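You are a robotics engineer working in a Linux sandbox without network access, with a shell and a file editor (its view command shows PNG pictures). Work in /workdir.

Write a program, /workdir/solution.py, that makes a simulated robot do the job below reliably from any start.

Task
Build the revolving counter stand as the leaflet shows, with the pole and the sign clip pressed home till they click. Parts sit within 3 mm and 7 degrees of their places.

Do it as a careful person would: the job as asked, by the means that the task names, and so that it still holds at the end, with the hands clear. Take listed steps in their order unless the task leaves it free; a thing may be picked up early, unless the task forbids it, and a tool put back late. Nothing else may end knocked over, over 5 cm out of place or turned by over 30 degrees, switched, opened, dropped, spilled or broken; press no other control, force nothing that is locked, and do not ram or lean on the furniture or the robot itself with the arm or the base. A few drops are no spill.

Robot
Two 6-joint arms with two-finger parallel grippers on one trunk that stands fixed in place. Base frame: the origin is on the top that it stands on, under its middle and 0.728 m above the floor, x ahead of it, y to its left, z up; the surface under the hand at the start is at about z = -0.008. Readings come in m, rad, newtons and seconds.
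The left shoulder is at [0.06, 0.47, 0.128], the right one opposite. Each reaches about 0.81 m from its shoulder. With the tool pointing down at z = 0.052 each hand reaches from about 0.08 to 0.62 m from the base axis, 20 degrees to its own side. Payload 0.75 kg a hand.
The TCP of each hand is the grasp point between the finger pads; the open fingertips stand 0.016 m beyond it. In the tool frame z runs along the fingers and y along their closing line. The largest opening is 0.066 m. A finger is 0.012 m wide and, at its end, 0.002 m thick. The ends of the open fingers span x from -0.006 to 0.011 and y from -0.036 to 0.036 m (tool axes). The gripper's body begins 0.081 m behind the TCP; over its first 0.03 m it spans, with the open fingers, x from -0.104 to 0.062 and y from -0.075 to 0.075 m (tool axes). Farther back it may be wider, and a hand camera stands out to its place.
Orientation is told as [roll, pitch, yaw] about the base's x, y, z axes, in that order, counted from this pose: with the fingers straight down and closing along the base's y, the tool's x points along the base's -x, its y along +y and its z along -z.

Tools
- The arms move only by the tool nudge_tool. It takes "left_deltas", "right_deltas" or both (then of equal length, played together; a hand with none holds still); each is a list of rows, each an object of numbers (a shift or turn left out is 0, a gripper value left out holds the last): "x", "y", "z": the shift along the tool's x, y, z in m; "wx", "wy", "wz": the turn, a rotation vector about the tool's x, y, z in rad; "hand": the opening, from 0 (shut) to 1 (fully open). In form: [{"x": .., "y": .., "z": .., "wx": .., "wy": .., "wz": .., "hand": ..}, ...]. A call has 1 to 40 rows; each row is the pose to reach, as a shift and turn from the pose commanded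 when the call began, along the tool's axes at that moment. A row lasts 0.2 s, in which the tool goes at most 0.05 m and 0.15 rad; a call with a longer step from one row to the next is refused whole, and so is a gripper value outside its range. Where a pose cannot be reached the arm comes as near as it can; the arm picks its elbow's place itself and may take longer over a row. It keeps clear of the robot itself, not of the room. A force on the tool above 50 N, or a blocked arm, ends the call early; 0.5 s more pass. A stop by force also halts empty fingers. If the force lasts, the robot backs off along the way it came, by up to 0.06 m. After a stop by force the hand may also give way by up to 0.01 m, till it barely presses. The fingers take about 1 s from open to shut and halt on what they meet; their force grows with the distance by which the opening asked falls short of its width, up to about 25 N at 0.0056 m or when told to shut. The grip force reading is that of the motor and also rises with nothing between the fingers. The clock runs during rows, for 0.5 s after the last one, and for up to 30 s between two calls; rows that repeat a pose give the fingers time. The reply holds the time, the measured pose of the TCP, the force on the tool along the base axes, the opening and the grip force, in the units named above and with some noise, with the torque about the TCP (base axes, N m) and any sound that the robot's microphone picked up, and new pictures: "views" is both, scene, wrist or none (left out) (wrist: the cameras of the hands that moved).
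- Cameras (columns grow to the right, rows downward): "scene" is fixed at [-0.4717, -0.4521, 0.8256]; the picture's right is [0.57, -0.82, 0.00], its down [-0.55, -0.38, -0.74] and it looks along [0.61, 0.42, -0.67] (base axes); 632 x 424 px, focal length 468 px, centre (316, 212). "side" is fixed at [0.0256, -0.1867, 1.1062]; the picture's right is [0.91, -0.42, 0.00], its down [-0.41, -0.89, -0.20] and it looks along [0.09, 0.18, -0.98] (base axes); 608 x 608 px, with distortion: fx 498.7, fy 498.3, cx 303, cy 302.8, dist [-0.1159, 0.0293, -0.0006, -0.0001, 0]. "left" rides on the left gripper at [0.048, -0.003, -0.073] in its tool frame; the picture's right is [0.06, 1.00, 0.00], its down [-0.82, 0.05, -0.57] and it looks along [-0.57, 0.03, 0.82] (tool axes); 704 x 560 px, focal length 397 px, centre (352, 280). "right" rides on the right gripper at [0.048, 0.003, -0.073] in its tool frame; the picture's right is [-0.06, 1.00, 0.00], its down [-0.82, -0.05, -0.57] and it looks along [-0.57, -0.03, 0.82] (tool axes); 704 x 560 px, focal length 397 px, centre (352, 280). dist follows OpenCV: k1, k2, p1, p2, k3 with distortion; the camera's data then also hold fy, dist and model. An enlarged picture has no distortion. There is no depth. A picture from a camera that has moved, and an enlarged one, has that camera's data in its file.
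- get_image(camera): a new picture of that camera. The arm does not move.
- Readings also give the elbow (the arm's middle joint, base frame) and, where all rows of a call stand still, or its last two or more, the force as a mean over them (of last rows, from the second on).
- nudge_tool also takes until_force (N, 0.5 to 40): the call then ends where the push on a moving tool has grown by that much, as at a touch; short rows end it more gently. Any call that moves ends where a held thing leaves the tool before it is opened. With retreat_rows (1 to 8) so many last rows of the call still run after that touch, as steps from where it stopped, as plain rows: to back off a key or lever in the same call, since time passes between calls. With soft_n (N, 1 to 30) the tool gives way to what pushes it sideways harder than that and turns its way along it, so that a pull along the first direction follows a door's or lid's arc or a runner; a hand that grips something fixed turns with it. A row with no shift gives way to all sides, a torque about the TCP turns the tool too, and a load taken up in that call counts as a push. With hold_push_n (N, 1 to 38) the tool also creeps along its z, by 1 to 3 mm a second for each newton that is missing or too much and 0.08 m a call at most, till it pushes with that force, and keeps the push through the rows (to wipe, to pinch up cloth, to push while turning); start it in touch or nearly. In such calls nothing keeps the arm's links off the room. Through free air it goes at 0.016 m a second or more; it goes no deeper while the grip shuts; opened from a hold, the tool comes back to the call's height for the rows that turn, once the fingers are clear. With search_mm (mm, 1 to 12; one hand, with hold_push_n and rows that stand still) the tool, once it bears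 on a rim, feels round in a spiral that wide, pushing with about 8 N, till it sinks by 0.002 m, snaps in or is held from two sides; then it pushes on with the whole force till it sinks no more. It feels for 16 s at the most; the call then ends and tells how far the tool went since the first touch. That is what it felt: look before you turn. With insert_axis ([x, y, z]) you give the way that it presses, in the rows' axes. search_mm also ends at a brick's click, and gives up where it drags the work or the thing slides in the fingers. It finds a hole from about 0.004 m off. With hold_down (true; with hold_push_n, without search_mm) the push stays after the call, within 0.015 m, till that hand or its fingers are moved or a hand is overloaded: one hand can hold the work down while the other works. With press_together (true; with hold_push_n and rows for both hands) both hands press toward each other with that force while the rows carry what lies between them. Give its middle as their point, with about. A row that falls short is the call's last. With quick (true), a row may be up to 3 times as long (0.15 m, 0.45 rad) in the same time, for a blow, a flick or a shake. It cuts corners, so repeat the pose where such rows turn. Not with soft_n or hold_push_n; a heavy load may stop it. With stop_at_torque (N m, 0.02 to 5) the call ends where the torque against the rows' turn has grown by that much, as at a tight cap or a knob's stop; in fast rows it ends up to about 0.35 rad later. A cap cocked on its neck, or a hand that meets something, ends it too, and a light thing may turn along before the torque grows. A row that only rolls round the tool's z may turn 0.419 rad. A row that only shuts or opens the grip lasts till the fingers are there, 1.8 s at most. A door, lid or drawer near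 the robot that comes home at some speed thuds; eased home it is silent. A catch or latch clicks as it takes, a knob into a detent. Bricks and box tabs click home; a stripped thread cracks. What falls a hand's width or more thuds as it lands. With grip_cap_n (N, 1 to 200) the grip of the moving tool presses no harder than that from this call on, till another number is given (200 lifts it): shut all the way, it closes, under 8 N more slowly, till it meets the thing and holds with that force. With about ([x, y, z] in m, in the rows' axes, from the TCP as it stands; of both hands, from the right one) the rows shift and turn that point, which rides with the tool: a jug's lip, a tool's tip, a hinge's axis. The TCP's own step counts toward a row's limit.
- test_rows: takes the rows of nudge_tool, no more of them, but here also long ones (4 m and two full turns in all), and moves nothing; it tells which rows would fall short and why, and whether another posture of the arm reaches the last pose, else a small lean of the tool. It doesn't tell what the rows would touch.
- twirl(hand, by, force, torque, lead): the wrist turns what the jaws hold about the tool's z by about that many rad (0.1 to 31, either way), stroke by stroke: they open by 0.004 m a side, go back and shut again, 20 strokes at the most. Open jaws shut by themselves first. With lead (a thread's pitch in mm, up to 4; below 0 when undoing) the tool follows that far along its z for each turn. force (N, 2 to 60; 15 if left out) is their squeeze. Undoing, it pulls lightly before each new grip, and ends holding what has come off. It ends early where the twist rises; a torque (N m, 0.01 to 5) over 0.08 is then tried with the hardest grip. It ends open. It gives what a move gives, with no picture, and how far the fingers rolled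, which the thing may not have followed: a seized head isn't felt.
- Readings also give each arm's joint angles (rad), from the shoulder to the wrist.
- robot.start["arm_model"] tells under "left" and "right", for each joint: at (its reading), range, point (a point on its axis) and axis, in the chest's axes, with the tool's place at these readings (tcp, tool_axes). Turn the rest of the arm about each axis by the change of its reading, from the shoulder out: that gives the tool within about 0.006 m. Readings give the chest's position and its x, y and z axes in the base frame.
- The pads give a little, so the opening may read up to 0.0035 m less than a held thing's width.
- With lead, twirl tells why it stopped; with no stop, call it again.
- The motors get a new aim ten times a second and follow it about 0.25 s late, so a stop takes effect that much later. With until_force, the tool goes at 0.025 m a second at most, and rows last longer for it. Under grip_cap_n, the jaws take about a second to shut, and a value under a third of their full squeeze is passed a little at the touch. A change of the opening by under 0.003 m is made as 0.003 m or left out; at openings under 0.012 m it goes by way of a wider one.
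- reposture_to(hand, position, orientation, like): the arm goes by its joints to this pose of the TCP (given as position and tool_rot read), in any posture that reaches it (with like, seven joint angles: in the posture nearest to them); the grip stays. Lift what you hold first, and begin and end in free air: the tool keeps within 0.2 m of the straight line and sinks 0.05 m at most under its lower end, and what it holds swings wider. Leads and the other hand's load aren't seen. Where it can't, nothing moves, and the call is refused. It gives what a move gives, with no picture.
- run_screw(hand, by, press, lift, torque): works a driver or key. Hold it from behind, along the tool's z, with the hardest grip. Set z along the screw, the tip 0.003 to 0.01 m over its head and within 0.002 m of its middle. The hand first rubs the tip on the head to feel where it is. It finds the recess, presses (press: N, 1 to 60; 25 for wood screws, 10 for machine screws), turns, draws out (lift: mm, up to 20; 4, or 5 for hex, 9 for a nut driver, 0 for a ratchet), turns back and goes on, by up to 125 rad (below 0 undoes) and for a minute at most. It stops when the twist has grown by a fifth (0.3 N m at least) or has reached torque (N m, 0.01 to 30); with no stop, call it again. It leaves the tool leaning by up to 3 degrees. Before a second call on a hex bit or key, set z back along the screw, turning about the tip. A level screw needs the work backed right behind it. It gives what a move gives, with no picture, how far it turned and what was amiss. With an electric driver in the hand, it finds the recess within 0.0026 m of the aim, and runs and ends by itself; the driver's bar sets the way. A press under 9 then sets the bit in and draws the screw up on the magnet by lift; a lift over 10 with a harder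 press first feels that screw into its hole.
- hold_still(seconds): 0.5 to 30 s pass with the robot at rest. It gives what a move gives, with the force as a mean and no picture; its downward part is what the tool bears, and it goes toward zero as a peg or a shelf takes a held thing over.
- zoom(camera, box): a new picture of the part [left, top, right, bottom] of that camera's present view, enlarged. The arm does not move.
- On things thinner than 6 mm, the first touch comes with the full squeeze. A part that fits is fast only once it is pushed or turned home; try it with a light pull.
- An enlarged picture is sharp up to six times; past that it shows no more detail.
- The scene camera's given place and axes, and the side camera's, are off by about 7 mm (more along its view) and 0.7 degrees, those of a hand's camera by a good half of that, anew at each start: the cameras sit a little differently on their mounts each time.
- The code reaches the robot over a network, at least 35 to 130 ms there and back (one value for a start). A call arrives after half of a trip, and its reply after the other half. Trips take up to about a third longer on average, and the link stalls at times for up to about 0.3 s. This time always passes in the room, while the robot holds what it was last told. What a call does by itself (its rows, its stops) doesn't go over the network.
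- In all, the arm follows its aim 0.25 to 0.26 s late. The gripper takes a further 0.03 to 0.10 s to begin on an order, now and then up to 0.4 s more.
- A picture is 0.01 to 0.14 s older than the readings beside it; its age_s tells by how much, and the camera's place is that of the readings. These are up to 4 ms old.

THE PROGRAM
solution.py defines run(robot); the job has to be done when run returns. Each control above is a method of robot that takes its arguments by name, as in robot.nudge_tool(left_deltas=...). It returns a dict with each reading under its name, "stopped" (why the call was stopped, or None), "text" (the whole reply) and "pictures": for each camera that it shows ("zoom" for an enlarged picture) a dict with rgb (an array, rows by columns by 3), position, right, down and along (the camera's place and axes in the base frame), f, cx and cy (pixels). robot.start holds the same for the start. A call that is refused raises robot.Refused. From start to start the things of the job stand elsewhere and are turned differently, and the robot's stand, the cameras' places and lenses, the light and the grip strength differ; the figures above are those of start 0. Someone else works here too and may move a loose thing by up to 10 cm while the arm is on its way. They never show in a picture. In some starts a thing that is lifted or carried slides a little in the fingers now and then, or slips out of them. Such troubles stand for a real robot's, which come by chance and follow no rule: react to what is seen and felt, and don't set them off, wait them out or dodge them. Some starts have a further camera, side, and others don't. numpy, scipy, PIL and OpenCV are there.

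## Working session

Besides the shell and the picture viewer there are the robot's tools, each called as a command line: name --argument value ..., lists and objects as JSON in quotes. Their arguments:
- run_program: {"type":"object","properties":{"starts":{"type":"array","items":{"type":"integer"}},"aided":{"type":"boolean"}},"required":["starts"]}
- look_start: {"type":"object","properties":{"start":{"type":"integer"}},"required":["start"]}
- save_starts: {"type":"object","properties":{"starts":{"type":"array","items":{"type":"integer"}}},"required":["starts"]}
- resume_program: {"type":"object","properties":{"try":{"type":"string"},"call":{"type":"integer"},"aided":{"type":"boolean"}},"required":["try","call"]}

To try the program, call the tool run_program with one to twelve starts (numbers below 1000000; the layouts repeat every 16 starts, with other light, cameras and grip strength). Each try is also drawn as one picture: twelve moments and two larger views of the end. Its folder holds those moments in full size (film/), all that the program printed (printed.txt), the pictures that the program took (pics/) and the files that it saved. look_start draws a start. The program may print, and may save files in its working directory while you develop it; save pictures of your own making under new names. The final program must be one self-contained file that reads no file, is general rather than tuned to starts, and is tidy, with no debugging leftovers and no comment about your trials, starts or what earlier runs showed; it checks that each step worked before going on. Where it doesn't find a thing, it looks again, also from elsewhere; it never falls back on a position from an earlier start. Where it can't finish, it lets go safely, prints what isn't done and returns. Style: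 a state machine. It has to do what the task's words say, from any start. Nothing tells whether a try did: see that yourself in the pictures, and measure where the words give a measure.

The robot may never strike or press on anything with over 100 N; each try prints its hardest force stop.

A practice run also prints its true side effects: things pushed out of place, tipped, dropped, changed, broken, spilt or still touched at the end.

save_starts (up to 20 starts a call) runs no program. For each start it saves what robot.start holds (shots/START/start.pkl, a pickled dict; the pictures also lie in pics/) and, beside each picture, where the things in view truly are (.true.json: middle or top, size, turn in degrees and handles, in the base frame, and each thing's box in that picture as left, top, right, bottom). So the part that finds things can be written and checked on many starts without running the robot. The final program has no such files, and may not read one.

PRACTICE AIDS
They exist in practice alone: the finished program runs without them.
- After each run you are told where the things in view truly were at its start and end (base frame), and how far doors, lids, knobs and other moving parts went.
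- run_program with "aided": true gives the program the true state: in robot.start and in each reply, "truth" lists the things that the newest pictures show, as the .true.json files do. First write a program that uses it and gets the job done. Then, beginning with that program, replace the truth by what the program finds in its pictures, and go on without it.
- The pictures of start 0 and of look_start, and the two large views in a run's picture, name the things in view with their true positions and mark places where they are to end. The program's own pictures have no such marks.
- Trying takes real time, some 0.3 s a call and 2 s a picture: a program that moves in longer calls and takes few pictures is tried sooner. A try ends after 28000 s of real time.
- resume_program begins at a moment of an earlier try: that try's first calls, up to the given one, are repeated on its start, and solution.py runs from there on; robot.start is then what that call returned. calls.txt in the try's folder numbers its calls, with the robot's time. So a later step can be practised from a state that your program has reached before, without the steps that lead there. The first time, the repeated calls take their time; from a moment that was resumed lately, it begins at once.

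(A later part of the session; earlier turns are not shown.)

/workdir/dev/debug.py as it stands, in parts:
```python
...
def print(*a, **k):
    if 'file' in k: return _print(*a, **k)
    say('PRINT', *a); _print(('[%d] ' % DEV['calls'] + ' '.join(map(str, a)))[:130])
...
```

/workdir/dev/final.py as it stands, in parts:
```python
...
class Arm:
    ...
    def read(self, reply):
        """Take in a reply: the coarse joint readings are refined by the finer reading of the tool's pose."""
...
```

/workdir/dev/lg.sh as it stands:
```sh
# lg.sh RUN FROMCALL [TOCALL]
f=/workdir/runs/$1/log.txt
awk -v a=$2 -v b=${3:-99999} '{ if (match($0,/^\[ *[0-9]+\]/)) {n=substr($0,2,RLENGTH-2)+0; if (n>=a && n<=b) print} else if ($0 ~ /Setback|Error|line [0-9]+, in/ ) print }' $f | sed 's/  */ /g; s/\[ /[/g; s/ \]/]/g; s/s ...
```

View /workdir/runs/027_start83/film.png

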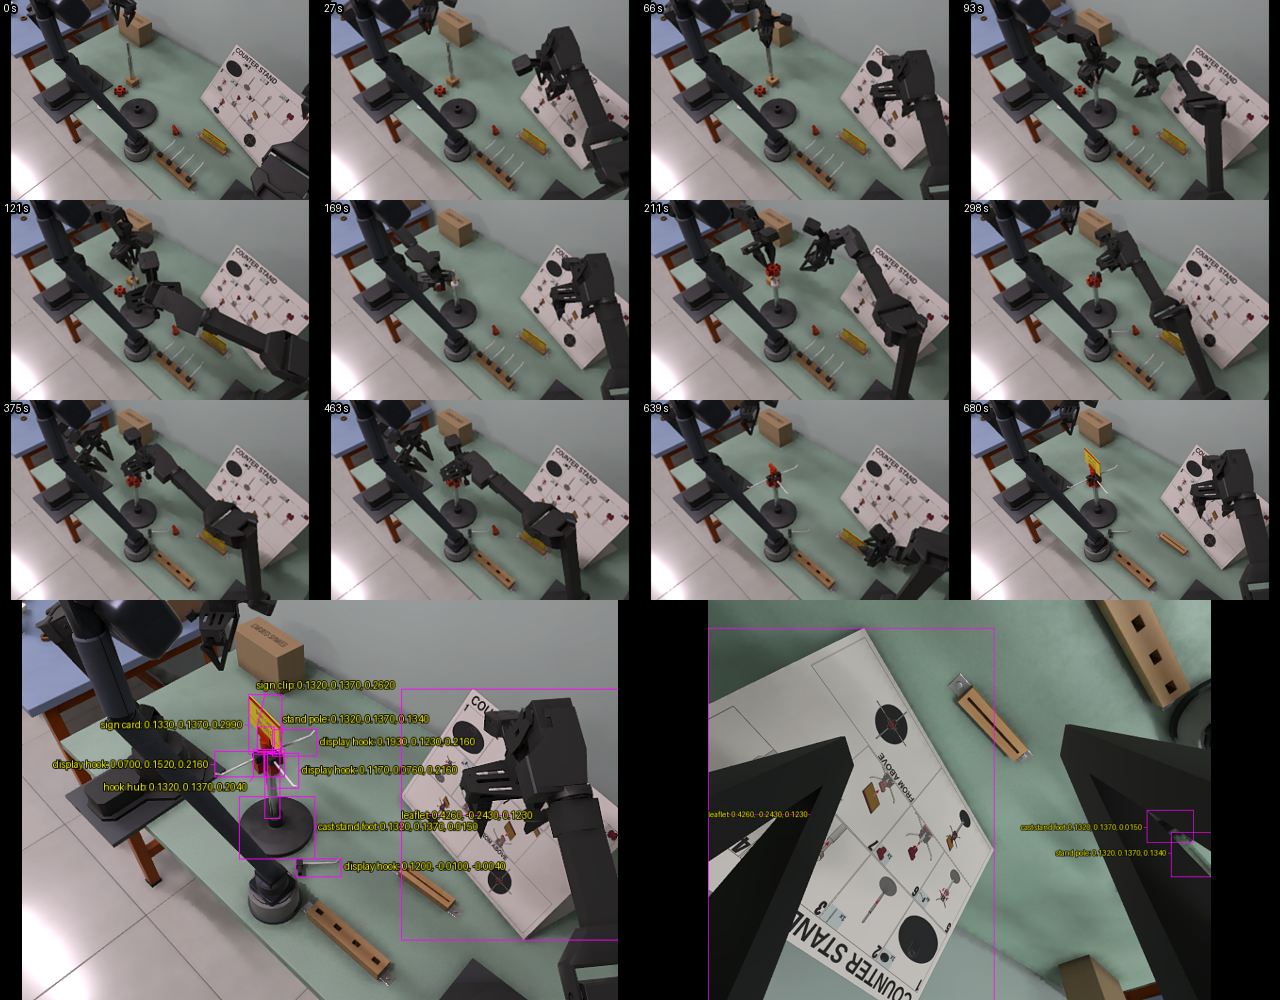

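```bash
cd /workdir/dev && bash lg.sh 027_start83 257 312 | cut -c1-150 | grep -v "pole 0" | head -80
```

```text
[257] v079 r hub 0.82 n 121 sur 1.1 moved [-0.7 0. 0.3] [-0.6 -0.1 -0.5] off [-4.6 1.2 1.3]
[257] v080 l hub 0.89 n 186 sur 1.6 moved [-0. 0.6 -0.1] [-0.4 0.3 -0.3] off [-4.2 1. 1.5]
[257] v079 r hook 0.84 n 50 sur 1.4 moved [0.6 -0.3 0.4] [-0.1 -0.9 0.4] off [-4.4 1.9 3.3]
[257] v080 l hook 0.79 n 105 sur 2.9 moved [-0. -0.1 0.3] [-1.9 3.4 1.6] off [-4.3 1.9 1.4]
[257] == choose_hand hook
[258] == turn_hub hook
[260] v081 r hub 0.81 n 83 sur 1.6 moved [-0.8 0.4 0.5] [-0.1 -0.1 -0.1] off [-4.4 1.1 1.4]
[260] v081 r hook 0.87 n 86 sur 1.5 moved [-0.1 0.1 0.5] [-0.4 0.1 0.2] off [-5.3 2.1 1.6]
[260] v081 r hook 0.67 n 87 sur 0.6 moved [-0.1 0. 0.1] [0. 0.2 0.1] off [-4.4 2.1 1.4]
[261] glide miss [-2.1 -3.4 -0.1] [-0.2 0. -0.1] F [-0.4 -14.9 -2.1]
[264] v082 r hub 0.78 n 199 sur 1.6 moved [-0.1 -0.4 -0.1] [6.4 0.3 5.] off [-4.4 1.5 1.5]
[264] v082 r hook 0.74 n 118 sur 2.0 moved [-0.1 0.7 -0.2] [-1.8 -1.4 -5.5] off [-5.5 3.5 0.6]
[264] TRIAL hook 2 of 3 [0.44 0.73 0.74] max 0.74
[264] == choose_hand hook
[264] == approach hook
[266] v083 r hook 0.89 n 66 sur 1.7 moved [-0.3 -0.6 -2.2] [-0. 0.4 0.1] off [-1.4 0.9 -0.3]
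[266] == grasp hook
[267] glide miss [-1.1 -2.6 0.6] [-0.3 0.4 -0.5] F [2.1 0.6 7.5]
[268] v084 r hook 0.88 n 70 sur 1.4 moved [0. -0.1 -0.9] [-0. 0.6 0.] off [-1. 0.9 0.7]
[269] glide miss [-1. -3.4 0.9] [-0.3 0.2 -0.1] F [2.1 1. 7.]
[270] settle 1 from [-1. -3.4 0.9] to [-1. -1.3 -0.1] [0.6 0.2 -0.5]
[271] fingers 0.0 -> 17.0
[271] == lift hook
[272] glide miss [-1.2 -2.4 0.9] [0.2 0. -0.1] F [-0.2 0.2 -11.]
[273] v085 r hook 0.80 n 77 sur 1.3 moved [0.3 0. -0.7] [-0.4 0. 0.2] off [-0.1 1.4 1.1]
[273] == carry hook
[275] v086 r hook 0.83 n 77 sur 0.8 moved [0. -0. 0.] [0. 0.4 0.] off [-5.2 2. 2.6]
[278] v087 r hub 0.91 n 62 sur 2.6 moved [-1.1 -0.7 0.8] [2.6 -0.5 3.6] off [-5.1 1.1 1.4]
[278] v088 l hub 0.90 n 170 sur 1.8 moved [-0.1 1.7 -0.1] [3.6 0.7 3.2] off [-4.3 0.8 1.4]
[278] v087 r hook 0.87 n 77 sur 0.5 moved [0.1 -0. -0.] [0. 0.1 -0.] off [-4.5 0.9 1.6]
[278] v088 l hook 0.76 n 110 sur 2.6 moved [0.1 0. 0.1] [-0.6 0.6 0.3] off [-4.5 0.8 1.3]
[279] glide miss [-1.1 -3.5 2.3] [0.1 -0.1 -0.2] F [3.1 21.3 4.8]
[279] == enter hook
[281] v089 r hub 0.84 n 113 sur 1.8 moved [-0.7 0.5 -0.2] [-0.4 -0. -0.3] off [-4.6 1.1 1.9]
[281] v090 l hub 0.91 n 162 sur 1.2 moved [0. 0. -0.] [0. 0. -0.2] off [-4.3 0.9 1.8]
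[281] v089 r hook 0.86 n 77 sur 0.7 moved [0. 0. -0.] [-0. 0.2 0.] off [-4.3 1.5 2.]
[281] v090 l hook 0.75 n 93 sur 1.3 moved [-0.2 -0.1 -0.1] [-0.1 0.1 -0.] off [-4.3 1.4 2.]
[289] settle 8 from [-1.3 -2.9 -2.2] to [-0.1 0. -2.4] [0.9 -0.8 -0.4]
[290] nudge to [0.1 -2. -5.1] [0.3 -0.9 -0.5] h 24.1 F [-2. -1. 2.]
[291] nudge 2.5 to [-0.2 -2.1 2.9] [1.3 -0.5 -1.] h 17.2 F [-1. -18. -5.]
[292] nudge to [-0. -4.2 -4.4] [0.7 -0.7 -0.8] h 17.6 F [1. 23. 11.]
[293] nudge 2.5 to [-0.1 -3.1 -3.5] [0.9 -0.4 -1.4] h 17.2 F [-0. 7. 1.]
[294] nudge 5.0 to [-0.1 -2.5 -4.] [0.8 -0.7 -1.3] h 17.2 F [1. 13. 8.]
[297] v091 r hub 0.84 n 115 sur 0.9 moved [-0.1 -0. 0.] [-0.2 0.1 -0.] off [-4.3 1.1 1.8]
[297] v092 l hub 0.90 n 156 sur 1.2 moved [-0.1 0.1 0.2] [0.2 0. -0.] off [-4. 1. 1.8]
[297] v091 r hook 0.88 n 73 sur 1.0 moved [0. -0. -0.] [0. 0.3 0.] off [-3.3 1.5 2.]
[297] v092 l hook 0.76 n 85 sur 1.2 moved [-0.2 -0.1 -0.2] [0. -0. -0.] off [-3.4 1.4 2.1]
[305] settle 8 from [0.2 -1.8 1.6] to [0.3 -3.2 1.9] [0.4 -0.4 -0.3]
[306] nudge to [0.7 -2.8 -2.8] [0.6 -0.3 -0.8] h 17.6 F [2. 24. 9.]
[307] nudge 2.5 to [-0.3 -2.9 -3.7] [0.2 -0.4 -0.2] h 17.4 F [0. 21. 10.]
[308] nudge 5.0 to [-0.2 -2.5 -3.9] [0.2 -0.5 -0.2] h 17.3 F [2. 19. 12.]
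[311] v093 r hub 0.83 n 115 sur 0.5 moved [-0.2 0.1 -0.1] [0. 0. 0.] off [-4.1 1.1 2.]
[311] v094 l hub 0.90 n 156 sur 0.8 moved [-0.1 -0. 0.1] [0.2 -0. 0.1] off [-4. 1. 1.9]
[311] v093 r hook 0.86 n 73 sur 0.9 moved [0. -0. 0.1] [0.2 1.2 0.1] off [-3.6 1.4 2.4]
[311] v094 l hook 0.75 n 78 sur 2.8 moved [-0.1 0.1 -0.] [1.3 -2. -1.2] off [-3.5 1.5 3.4]
[311] TRIAL hook 1 of 3 [0.77 0.81 0.77] max 0.81
```

```bash
cd /workdir/dev && bash lg.sh 027_start83 312 403 | cut -c1-150 | grep "settle"; python3 - <<'E'
import pickle,numpy as np
np.set_printoptions(precision=1,suppress=True,linewidth=220)
s,log,moves=pickle.load(open('/workdir/runs/027_start83/rec.pkl','rb'))
pos={tuple(np.round(r['right_joint angles'],3)):i+1 for i,(n,kw,r) in enumerate(log) if 'right_joint angles' in r}
print(np.array(log[285][2]['right_joint angles']).tolist())
R=[m for m in moves if m[0]=='right']
q=np.array(log[285][2]['right_joint angles'])[[0,1,3,4,5,6]]
n=0
for side,way,before,after,cmd,tq,lag in R:
    if np.abs(np.abs(after)-np.abs(q)).max()<0.06:
        n+=1
        if 1:print(way.astype(int),'want',(cmd-lag-before)*1e3,'got',(after-before)*1e3,'lead',(cmd-after)*1e3)
        if n>45: break
E
```

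```text
[319] settle 8 from [0.6 -0.6 0.8] to [0. -3.4 3.2] [1. -0.7 -0.9]
[333] settle 8 from [1.2 -0.7 -8.3] to [1. -1.7 0.9] [0.5 -0.6 -0.5]
[349] settle 8 from [-2.5 -1.9 1.5] to [0.2 -1.2 -2.2] [0. -0.3 -0.7]
[365] settle 8 from [2.5 -4.2 -9.4] to [-0.3 -3.3 2.2] [0.6 -0.5 -0.7]
[379] settle 8 from [-0.6 1.8 -0.8] to [0.2 -1.3 -3.6] [-0.3 0.2 0.3]
[395] settle 8 from [-1.6 -5.6 3.3] to [-0.7 -3.3 3.7] [0.6 -0.2 0.1]
[1.494, 0.387, 0.0, 1.061, -0.126, 1.035, 0.145]
[ 1 -1  1 -1 -1  1] want [ 21.  -14.4  88.3 -71.2 -59.4 138.4] got [ 17.9  -0.   72.6 -66.  -58.1 131.2] lead [  7.3 -67.2  24.7 -10.3 -11.7  14.4]
[ 0  0  0  1  1 -1] want [ 0.  -0.  -0.   7.5 14.9 -4.5] got [ -0.4  -0.  -10.3   8.7  22.5  -9.3] lead [  0.6 -33.2  11.    3.2  -7.3  -1.6]
[ 0  0  1  0 -1  0] want [ 0.  -0.  10.2  0.  -7.5  0. ] got [ 0.1 -0.2 -1.6  0.1  0.3 -1.1] lead [  0.1 -33.   20.7  -1.4 -18.6   3.2]
[ 0  0  1  0 -1  0] want [ 0.  -0.  12.   0.  -8.1  0. ] got [0. 0. 0. 0. 0. 0.] lead [  0.2 -33.2  21.   -1.3 -19.9   2.1]
[ 0  0  1  0 -1  0] want [ 0.  -0.  12.   0.  -8.1  0. ] got [ 0.1  0.2 -2.   0.   0.1  0.3] lead [  0.1 -33.4  23.   -1.3 -21.    1.8]
[ 0  0  1  0 -1 -1] want [ 0.   0.  13.6 -0.  -7.7 -4.5] got [ -1.8  -0.    2.1   3.2 -15.8  -9.1] lead [  2.  -33.2  20.5  -4.4  -5.7  -0.4]
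[ 0 -1  1  0  0  1] want [ 0.  -3.9 19.3 -0.   0.   8.1] got [-1.4 -0.3  2.4  4.   3.3  1.8] lead [  1.6 -56.4  25.9  -5.3 -10.1  15.5]
[ 0 -1  1  0 -1  1] want [ 0.  -4.6 19.1 -0.  -6.   4.5] got [-0.7  0.2  1.6  3.3 -0.4  3.4] lead [  0.9 -57.6  26.5  -4.5 -17.4  12.2]
[0 0 1 0 1 0] want [ 0.  -0.   6.6 -0.   6.   0. ] got [-1.4  0.1  0.1  3.7 10.9 -1.9] lead [  1.6 -33.3  15.5  -5.   -6.6   5.9]
[ 0 -1  0  0  1  1] want [  0.  -10.5  -0.   -0.    6.9   4.5] got [-2.   0.1 -6.6  6.   7.3  1.8] lead [  2.2 -63.6   7.4  -7.2  -3.6  14.1]
[ 1 -1  1 -1  0  1] want [  4.4  -7.3   6.9 -15.6  -0.   13.9] got [  1.7  -0.4  -0.1 -14.2   0.1  12. ] lead [  7.7 -59.9  16.   -7.9  -8.1  13.7]
[ 1 -1  1 -1  0  1] want [ 5.1 -6.9  7.3 -8.9  0.   9.9] got [ 1.1 -0.2  0.  -0.5  0.1  0.1] lead [  9.8 -59.7  16.3 -15.4  -8.2  21.6]
[ 0 -1  1  0 -1  1] want [  0.  -12.2  18.2  -0.  -11.9  13.1] got [ 0.5  0.1 -0.4  1.6 -4.4  9.2] lead [  0.6 -65.2  27.6  -3.5 -20.3  15.6]
[ 0 -1  1  0  0 -1] want [ 0.  -8.8 11.4 -0.   0.  -4.5] got [-1.7  0.1  0.9 -0.  -2.2 -7.4] lead [  2.8 -61.9  19.5  -1.9  -6.7  -0.6]
[ 1 -1  1 -1  0  1] want [ 5.  -9.9 13.  -9.9  0.   8.6] got [  6.    0.3   1.5 -14.3   0.3  11.9] lead [  5.8 -63.2  20.4  -3.6  -9.2   8.4]
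[ 0 -1  1  0  0  1] want [  0.  -10.1  11.5   0.    0.    5.5] got [ 0.2  0.1 -0.  -2.7  0.1  7.3] lead [  0.7 -63.2  20.5   1.4  -9.1   8.9]
[ 0 -1  1  0 -1  1] want [  0.  -13.6  18.7  -0.   -7.5   5.8] got [-0.1  0.1 -0.4  2.6 -1.6  8.8] lead [  1.  -66.6  28.   -4.  -20.5   7.1]
[ 0 -1  1  0  0 -1] want [  0.  -11.   13.3  -0.    0.   -9.5] got [  0.2  -0.4   3.6   2.   -3.1 -13.7] lead [  0.7 -63.5  18.7  -3.4  -5.8   1.5]
[ 0 -1  0  0  1  0] want [  0.  -10.4  -0.   -0.    7.1   0. ] got [ -0.1  -0.9 -10.6   5.4  17.   -3.4] lead [  1.  -62.2  11.3  -6.7 -13.2   7.3]
[ 0 -1  1 -1 -1  1] want [  0.  -19.5  36.4  -7.5 -36.8   4.5] got [ -1.3  -5.4  22.8  -3.2 -38.2  -0. ] lead [  2.2 -66.8  22.5 -11.  -13.3  13.7]
[ 0 -1  1  0 -1  0] want [  0.  -20.7  27.5  -0.  -13.9   0. ] got [ -0.4  -4.4  10.4   3.2 -13.8   0. ] lead [  1.4 -68.9  26.   -5.2 -14.4   4.4]
[ 0  1 -1  0  1 -1] want [  0.   22.8 -22.1  -0.   34.1 -12.5] got [ -0.3  32.9 -38.6   5.   36.8 -19.8] lead [  1.4 -23.7   9.   -7.5  -6.5   7.6]
[ 0  0 -1 -1  1  1] want [ 0.   0.  -4.5 -7.5 19.3 18.7] got [ -0.7   2.5 -17.8  -5.3  18.9  22.6] lead [  1.8 -35.6   5.8  -9.5  -3.4   7.9]
[0 0 1 0 1 0] want [ 0.  -0.   8.2 -0.   6.   0. ] got [ 0.4 -0.5 -1.2  1.4  9.   0.5] lead [  0.7 -32.6  18.4  -4.2  -6.6   5.9]
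[ 0  1  0  0  1 -1] want [ 0.   5.1 -0.   0.   6.9 -7.5] got [-0.4 15.1 -7.4 -0.   6.9 -7.1] lead [  1.5 -23.7   8.1  -2.8  -3.8   1.9]
[ 0 -1  1  0  0  0] want [ 0.  -9.8  7.3 -0.  -0.   0. ] got [-0.2  0.7 -3.5  6.8  3.3 -3. ] lead [  1.3 -63.4  19.8  -9.6 -12.5   9.4]
[ 0 -1  1 -1  0  1] want [ 0.  -9.   7.7 -7.5 -0.   4.5] got [-0.3 -0.2  0.2 -9.9  0.1  5. ] lead [  1.4 -61.8  16.5  -5.6  -9.3  10.1]
[ 0 -1  0  1  1 -1] want [ 0.  -5.3  0.   7.5  7.7 -4.5] got [-0.3 -0.  -5.3  6.9  6.9 -1.9] lead [  1.4 -58.2   6.    2.9  -3.   -0.5]
[ 0 -1  1  0  0 -1] want [ 0.  -5.6  6.  -0.   0.  -4.5] got [ 0.   0.1 -0.2  5.3 -0.3 -6.8] lead [  1.1 -58.7  15.1  -7.7  -8.8   3.7]
[ 0 -1  0  0  1  0] want [  0.  -10.2  -0.   -0.    8.2   0. ] got [-0.6 -1.  -6.2  4.  11.2  0.1] lead [  1.7 -61.9   7.   -6.3  -6.6   6.1]
[ 1 -1  0  0  1 -1] want [ 4.4 -4.3 -0.   0.   8.7 -5.4] got [  2.   -0.5 -12.4   0.   16.7  -3.2] lead [  9.2 -56.5  13.2  -2.4 -11.8  -0.2]
[ 0  0  1  1  0 -1] want [ 0.   0.   4.5  7.5  0.  -7.3] got [ -0.8   0.2  -0.5  13.7  -1.5 -13.1] lead [  2.2 -33.3  13.9  -3.6  -7.7   7.1]
[ 1  0  1 -1  0  1] want [  3.3   0.    6.1 -13.5   0.    5.9] got [  2.9  -0.    0.  -10.7   0.2   2.2] lead [  7.8 -33.1  15.  -10.   -9.4  14.1]
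[ 0  0  1  0  0 -1] want [ 0.   0.   5.8  0.   0.  -4.5] got [ 0.4 -0.1 -0.1 -1.2  0.   0.2] lead [  1.1 -33.   14.8  -2.5  -9.2  -1.6]
[0 0 1 0 0 0] want [ 0.  0.  6. -0.  0.  0.] got [0. 0. 0. 0. 0. 0.] lead [  1.5 -33.1  14.9  -3.7  -9.2   6.8]
[0 0 1 0 0 0] want [ 0.  0.  6. -0.  0.  0.] got [0. 0. 0. 0. 0. 0.] lead [  1.5 -33.1  14.9  -3.7  -9.2   6.8]
[0 0 1 0 0 0] want [ 0.  0.  6. -0.  0.  0.] got [0. 0. 0. 0. 0. 0.] lead [  1.5 -33.1  14.9  -3.7  -9.2   6.8]
[0 0 1 0 0 0] want [ 0.  0.  6. -0.  0.  0.] got [0. 0. 0. 0. 0. 0.] lead [  1.5 -33.1  14.9  -3.7  -9.2   6.8]
[ 0  0 -1  0  1 -1] want [  0.    0.1 -20.1  -0.   24.5 -12.3] got [ -1.2   5.  -45.5   2.4  30.4 -17.3] lead [  2.6 -38.2  18.   -6.1  -9.7   7.1]
[ 0 -1  1 -1 -1  1] want [  0.   -4.5  30.6 -14.1  -6.    4.5] got [  0.   -0.3  12.6 -11.  -11.3   3.5] lead [  1.4 -57.   27.  -11.1  -9.2  12.5]
[-1 -1  1  1  0 -1] want [-3.7 -6.4 22.4  7.5  0.  -5.6] got [-9.9  0.   1.  15.2  1.2 -9.2] lead [  1.5 -59.3  30.3  -7.   -9.5   7.2]
[ 0 -1  1  1  0 -1] want [ 0.  -6.  19.5 10.6  0.  -9.7] got [ 0.1  0.1  6.6  7.1 -0.5 -5.1] lead [  2.3 -59.   21.9   2.2  -7.9  -0.3]
[ 0 -1  1  0 -1  1] want [  0.  -11.4  24.3   0.  -11.4   4.5] got [-0.4  0.2  3.2 -1.8 -7.  10.9] lead [  2.8 -64.5  30.1  -2.7 -17.5   5.3]
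[ 0 -1  1  1  0 -1] want [  0.   -9.5  16.6   7.5   0.  -21.3] got [  0.3  -0.4   8.5  12.5  -5.3 -19.5] lead [  2.1 -62.1  17.   -5.2  -3.7   1.1]
[ 0 -1  1 -1  0  0] want [  0.  -11.6  13.2  -7.5   0.    0. ] got [-0.1  0.4  1.9 -5.2 -1.4 -0.4] lead [  2.6 -64.9  20.3 -11.2  -7.7   6.5]
[ 0 -1  1  0  0 -1] want [  0.  -12.5  12.5   0.   -0.   -6.7] got [-0.2  0.1 -0.  -1.7 -0.2 -9.7] lead [  2.6 -65.5  21.5  -3.9  -8.9   5.4]
```

```bash
cd /workdir/dev && python3 - <<'E'
import pickle,numpy as np
s,log,moves=pickle.load(open('/workdir/runs/027_start83/rec.pkl','rb'))
for i in range(100,124):
    n,kw,r=log[i]
    if 'right_position' in r: print(i+1,n,list(kw)[0],r['right_position'],r['right_tool_rot'],(r['stopped'] or '')[:40])
print(log[118][2]['text'][:400]); print(log[104][2]['text'][:600])
E
for d in ../runs/02[4567]*; do n=$(grep -c "STOPPED" $d/log.txt); [ $n -gt 0 ] && echo $d $(grep STOPPED $d/log.txt | cut -c1-50); done
```

```text
101 nudge_tool left_deltas [0.1879, -0.3187, 0.3324] [-0.002, -0.012, 0.92] 
103 nudge_tool left_deltas [0.1879, -0.3187, 0.3324] [-0.002, -0.012, 0.92] 
105 nudge_tool left_deltas [0.1879, -0.3187, 0.3324] [-0.002, -0.012, 0.92] 
106 reposture_to hand [0.1879, -0.3187, 0.3324] [-0.002, -0.012, 0.92] 
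107 nudge_tool left_deltas [0.1879, -0.3187, 0.3324] [-0.002, -0.012, 0.92] 
108 nudge_tool left_deltas [0.1879, -0.3187, 0.3324] [-0.002, -0.012, 0.92] 
109 nudge_tool left_deltas [0.1878, -0.3187, 0.3324] [-0.002, -0.012, 0.92] 
110 nudge_tool left_deltas [0.1878, -0.3187, 0.3324] [-0.002, -0.012, 0.92] 
112 nudge_tool left_deltas [0.1878, -0.3187, 0.3324] [-0.002, -0.012, 0.92] 
114 nudge_tool left_deltas [0.1878, -0.3187, 0.3324] [-0.002, -0.012, 0.92] 
115 nudge_tool left_deltas [0.1878, -0.3187, 0.3324] [-0.002, -0.012, 0.92] 
116 nudge_tool left_deltas [0.1878, -0.3187, 0.3324] [-0.002, -0.012, 0.92] 
117 nudge_tool left_deltas [0.1878, -0.3187, 0.3324] [-0.002, -0.012, 0.92] 
119 nudge_tool left_deltas [0.1878, -0.3187, 0.3324] [-0.002, -0.012, 0.92] stopped in row 1 (left hand): the held t
120 reposture_to hand [0.1878, -0.3187, 0.3324] [-0.002, -0.012, 0.92] 
121 nudge_tool left_deltas [0.1878, -0.3187, 0.3324] [-0.002, -0.012, 0.92] 
123 nudge_tool left_deltas [0.1878, -0.3187, 0.3324] [-0.002, -0.012, 0.92] 
time: 174.8
left_position: [0.141, 0.2725, 0.0672]
left_tool_rot: [-0.03, -0.34, 0.843]
left_contact_force: [-1.1, -0.7, 1.3]
left_wrist_torque: [0.25, -0.05, 0.05]
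left_width: 0.0
left_gripper_force: 22.8
left_joint angles: [1.438, -0.182, 0.0, 2.389, -0.302, 1.155, 2.429]
left_elbow: [0.0611, 0.466, 0.434]
right_position: [0.1878, -0.3187, 0.3324]
right_tool_rot: [-0.002, -0.012, 0.92]
right_con
time: 150.9
left_position: [0.177, 0.3146, 0.0247]
left_tool_rot: [0.012, -0.367, -2.287]
left_contact_force: [3.2, 1.6, 8.9]
left_wrist_torque: [0.14, 0.36, -0.17]
left_width: 0.0362
left_gripper_force: 0.1
left_joint angles: [0.552, -0.232, 0.0, 2.639, 0.494, 0.848, -2.084]
left_elbow: [0.0499, 0.476, 0.4339]
left hand out of reach, approached as far as the arm can: row 2 (row 2: the arm would meet the robot's body; short by 0.005 m and 0.0 rad)
right_position: [0.1879, -0.3187, 0.3324]
right_tool_rot: [-0.002, -0.012, 0.92]
right_contact_force: [6.0, 8.9, 7.7]
right_wrist_torque: [0.19, -0.
../runs/024_start45 [328] STOPPED stopped in row 1 (right hand): the h
../runs/025_start57 [355] STOPPED stopped in row 1 (right hand): the f
../runs/025_start61 [101] STOPPED stopped in row 3 (left hand): the fo [109] STOPPED stopped in row 3 (left hand): the fo
../runs/025_start62 [326] STOPPED stopped in row 1 (right hand): the f
../runs/025_start68 [307] STOPPED stopped in row 1 (right hand): the f
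../runs/027_start83 [119] STOPPED stopped in row 1 (left hand): the he
../runs/027_start84 [353] STOPPED stopped in row 1 (right hand): the f
../runs/027_start86 [ 36] STOPPED stopped in row 4 (left hand): the fo [ 38] STOPPED stopped in row 4 (left hand): the fo [ 40] STOPPED stopped in row 4 (left hand): the fo [ 42] STOPPED stopped in row 4 (left hand): the fo [ 44] STOPPED stopped in row 4 (left hand): the fo [ 46] STOPPED stopped in row 3 (left hand): the fo [ 48] STOPPED stopped in row 3 (left hand): the fo [ 50] STOPPED stopped in row 3 (left hand): the fo [ 52] STOPPED stopped in row 3 (left hand): the fo [ 54] STOPPED stopped in row 3 (left hand): the fo
```

```bash
cd /workdir/dev && for d in 027_start83 025_start67 024_start51 025_start61; do echo $d; grep "learned" ../runs/$d/log.txt | sed 's/.*\(left\|right\).*learned/\1/'; awk '/== grasp hook/{f=1} /== lift/{f=0} f&&/glide miss/{print}' ../runs/$d/log.txt | cut -c1-60 | head -4; done; echo; grep -h "^\[.*right offsets" ../runs/02[456]*/log.txt | sed 's/.*learned//' ; python3 - <<'E'
import re,glob,numpy as np
for d in sorted(glob.glob('/workdir/runs/02[4567]*/log.txt')):
    n=[int(x) for x in re.findall(r'settle (\d+) from',open(d).read())]
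    print(d.split('/')[3][2:],sum(n),sum(k==8 for k in n),end=' | ')
E
```

```text
027_start83
left [ 3.4 -0.   4.9  4.2 -2.4  1.4] [-2.8 -5.8  2.2 -1.5 -1.8 -3.6]
right [ 1.2 -8.   7.5 -4.7  4.8  8. ] [-8.  -8.   8.  -6.  -1.8  4.9]
[161]    glide miss [-1.4 -2.8  2. ] [-0.5  0.   0.1] F [2. 
[163]    glide miss [-1.  -1.9  0.1] [-0.1 -0.2  0.2] F [1.8
[179]    glide miss [-0.4 -1.7  0.8] [-0.2  0.   0.1] F [2.1
[181]    glide miss [-1.  -0.8  0.7] [-0.1  0.1 -0.3] F [2.2
025_start67
left [ 0.3  2.2  1.5  4.1  1.6 -2.5] [-4.3 -4.  -5.2 -0.7 -0.9 -2.9]
right [-1.8 -0.   0.6 -0.7  0.2  0.3] [-2.1 -5.3  0.7  1.5  0.9 -2.2]
[146]    glide miss [-0.7 -0.5 -0.1] [-0.2  0.   0.3] F [2.3
[148]    glide miss [ 0.3 -0.2  1.2] [ 0.1 -0.2  0.1] F [1.3
[184]    glide miss [-1.  -0.2  1.2] [0.2 0.2 0. ] F [2.8 1.
[186]    glide miss [-0.4  0.1  0.7] [-0.1  0.1  0. ] F [2. 
024_start51
left [-0.3  1.9  1.6  0.8  0.9 -0.6] [ 1.2 -4.2 -3.7 -0.7 -2.6  1.7]
right [ 0.6  0.8  3.6  0.7 -4.1  1.8] [-0.8 -6.7  0.4 -3.7 -2.3 -0.4]
[151]    glide miss [ 0.4  0.6 -0.4] [-0.2 -0.1 -0. ] F [1.8
[153]    glide miss [ 0.1 -1.3 -0.1] [-0.2 -0.   0.1] F [1.3
[190]    glide miss [-0.5  1.6  1. ] [0.1 0.  0.2] F [2.  2.
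[192]    glide miss [0.4 0.7 1. ] [ 0.1 -0.1  0.2] F [2.7 2.
025_start61
left [-1.  -2.1  5.   6.8 -3.9 -3.7] [-4.6 -4.5  7.4 -0.1 -5.  -8. ]
right [ 0.6 -8.  -4.  -3.1  5.7  1.8] [-4.  -8.  -4.6 -3.2  4.9  2.3]
[149]    glide miss [0.8 0.7 4.1] [ 0.9 -0.4 -0. ] F [2.9 1.
[151]    glide miss [-1.7  0.4  1.3] [ 0.4 -0.5  0. ] F [10.
[194]    glide miss [0.6 0.8 2.1] [ 0.6 -0.  -0.5] F [2.8 0.
[196]    glide miss [-0.2 -0.3  1.2] [ 0.3 -0.1 -0.2] F [ 8.

 [ 0.2  1.3  0.8 -1.2 -0.8 -1.4] [ 1.2 -0.4  2.4  3.8 -4.2  2.9]
 [ 2.1 -0.1  1.7  6.  -2.8  5.9] [-1.3 -2.4  1.8 -7.3 -0.3 -3.1]
 [ 0.7  1.6  0.3  2.6 -1.4  1.5] [-1.6 -3.4  0.  -0.5 -1.5 -0. ]
 [-3.2  3.3  1.2  2.1 -2.3 -3.5] [-2.9 -0.5 -0.9  0.4 -2.6  0.3]
 [ 0.6  0.8  3.6  0.7 -4.1  1.8] [-0.8 -6.7  0.4 -3.7 -2.3 -0.4]
 [ 0.5  1.5 -3.8  2.9  0.4  1.3] [-0.8  1.4 -7.3 -0.1  1.4  0.7]
 [ 2.   1.6 -0.8 -0.5  1.8  1.2] [-3.1 -2.6 -3.9 -2.2  3.1  1.6]
 [-1.2  1.9 -2.7  6.  -2.   3.8] [ 1.1  1.   0.1 -1.  -1.2 -0.5]
 [ 2.   5.1 -1.2  1.8  1.  -0. ] [-1.1  1.4 -8.  -1.5  0.8 -1.5]
 [-1.5  1.9 -3.1 -0.1 -0.8 -1.8] [-3.6  1.5  0.9  0.4  1.  -0.6]
 [-0.8  1.8  0.4  4.6 -1.8 -0.6] [-2.8 -3.2  0.2  3.5 -0.7 -5.3]
 [-1.  -0.   3.6  1.5 -4.1  1. ] [-0.  -4.2  2.8 -1.2  0.2  2.3]
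 [ 1.6  3.1 -0.7  4.   0.7  4.9] [ 0.9  1.  -6.3 -2.  -0.4  1.2]
 [ 1.7  2.3 -1.4 -0.7  0.2  1.3] [ 0.8 -0.8 -3.7 -1.7 -0.9  3.8]
 [-0.6  1.1  2.2  2.3 -0.5  1. ] [-2.2 -3.3 -1.  -5.8 -2.1  0.5]
 [ 3.   1.7 -3.7 -0.1 -2.2 -0.3] [ 4.3  1.2 -2.   1.5 -0.7  2.6]
 [ 0.6 -8.  -4.  -3.1  5.7  1.8] [-4.  -8.  -4.6 -3.2  4.9  2.3]
 [-0.2  1.9  1.7  1.9 -2.1  1.5] [ 1.7 -1.6  2.4 -0.7 -2.6 -2.6]
 [-0.7 -3.2 -0.2 -0.7 -2.1 -1.5] [ 1.1 -1.9  0.4  1.3  4.7  1.3]
 [-1.   2.3  2.5  0.9 -0.2  1.6] [-2.3 -0.9 -1.3 -3.2 -3.6 -3.4]
 [ 1.9  2.6 -3.2  3.2 -1.5  1.9] [ 1.1 -1.8  0.1 -0.4  2.   1.6]
 [ 2.8 -1.7  1.9  2.5  2.7  3.5] [-0.9 -1.6 -3.2  1.1 -2.4  0.1]
 [-1.8 -0.   0.6 -0.7  0.2  0.3] [-2.1 -5.3  0.7  1.5  0.9 -2.2]
 [ 1.8  2.1 -0.4  1.1 -0.6 -0.7] [-2.2  1.2 -3.7  1.1 -1.3  3.6]
 [ 2.9  1.1  3.2  1.5 -3.3  0.6] [ 2.4 -5.6 -1.4 -1.6 -0.5  1.1]
 [ 0.7 -0.6  3.5  0.7 -1.4  1.3] [-0.2  0.3  0.7  1.3 -2.4  1. ]
 [-2.1  4.6  5.6  2.8 -3.4  0.7] [-2.4 -0.7 -1.6  1.1 -4.1 -4.4]
 [ 0.7 -0.4  1.6 -2.5 -0.9  1.3] [-3.7 -3.  -3.8  0.5  1.1  1.3]
 [-0.9  3.6 -0.3  5.4 -2.2 -0.7] [-2.9 -2.3 -4.2 -0.6  1.5 -4.2]
 [ 0.4  1.2 -1.4  2.8  0.   1.6] [-3.1 -2.  -2.2 -2.9  3.3 -0.3]
 [-0.1  0.9  1.8  1.2 -4.3  1.1] [-1.  -3.9  2.1 -1.4 -0.  -1.5]
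 [ 1.2 -2.8  5.2  1.4 -1.3  0.5] [-1.6 -3.6  0.   0.1 -2.6  1.9]
 [-2.1  0.5  2.2  1.2 -2.6  0.5] [-4.9 -2.6  2.5 -1.5 -2.7 -3.4]
 [ 1.8  2.3  6.7  6.  -3.2  2.3] [ 2.5 -1.2  4.2 -1.3 -5.3 -4. ]
 [-1.4 -1.1  0.8 -1.8 -1.4  0.9] [-0.7 -3.  -0.3 -1.3 -0.7  5. ]
 [ 1.5  2.8 -0.5  2.   0.9  5.4] [-0.3 -1.2 -3.7 -4.9  2.9 -0.6]
4_start45 30 0 | 4_start48 26 0 | 4_start49 16 0 | 4_start50 34 1 | 4_start51 24 0 | 4_start52 27 0 | 4_start53 25 0 | 4_start54 29 0 | 4_start55 31 1 | 4_start56 23 0 | 4_start58 29 1 | 4_start59 24 0 | 5_start39 21 0 | 5_start41 31 0 | 5_start57 31 1 | 5_start60 41 0 | 5_start61 47 2 | 5_start62 27 1 | 5_start63 23 0 | 5_start64 26 0 | 5_start65 15 0 | 5_start66 25 0 | 5_start67 26 1 | 5_start68 33 1 | 6_start69 26 0 | 6_start70 26 0 | 6_start71 35 1 | 6_start72 34 2 | 6_start73 29 0 | 6_start74 21 0 | 6_start75 34 1 | 6_start76 28 0 | 6_start77 23 0 | 6_start78 24 0 | 6_start79 20 0 | 6_start80 22 0 | 7_start81 25 0 | 7_start82 25 0 | 7_start83 114 11 | 7_start84 37 1 | 7_start85 24 0 | 7_start86 4 0 | 
```

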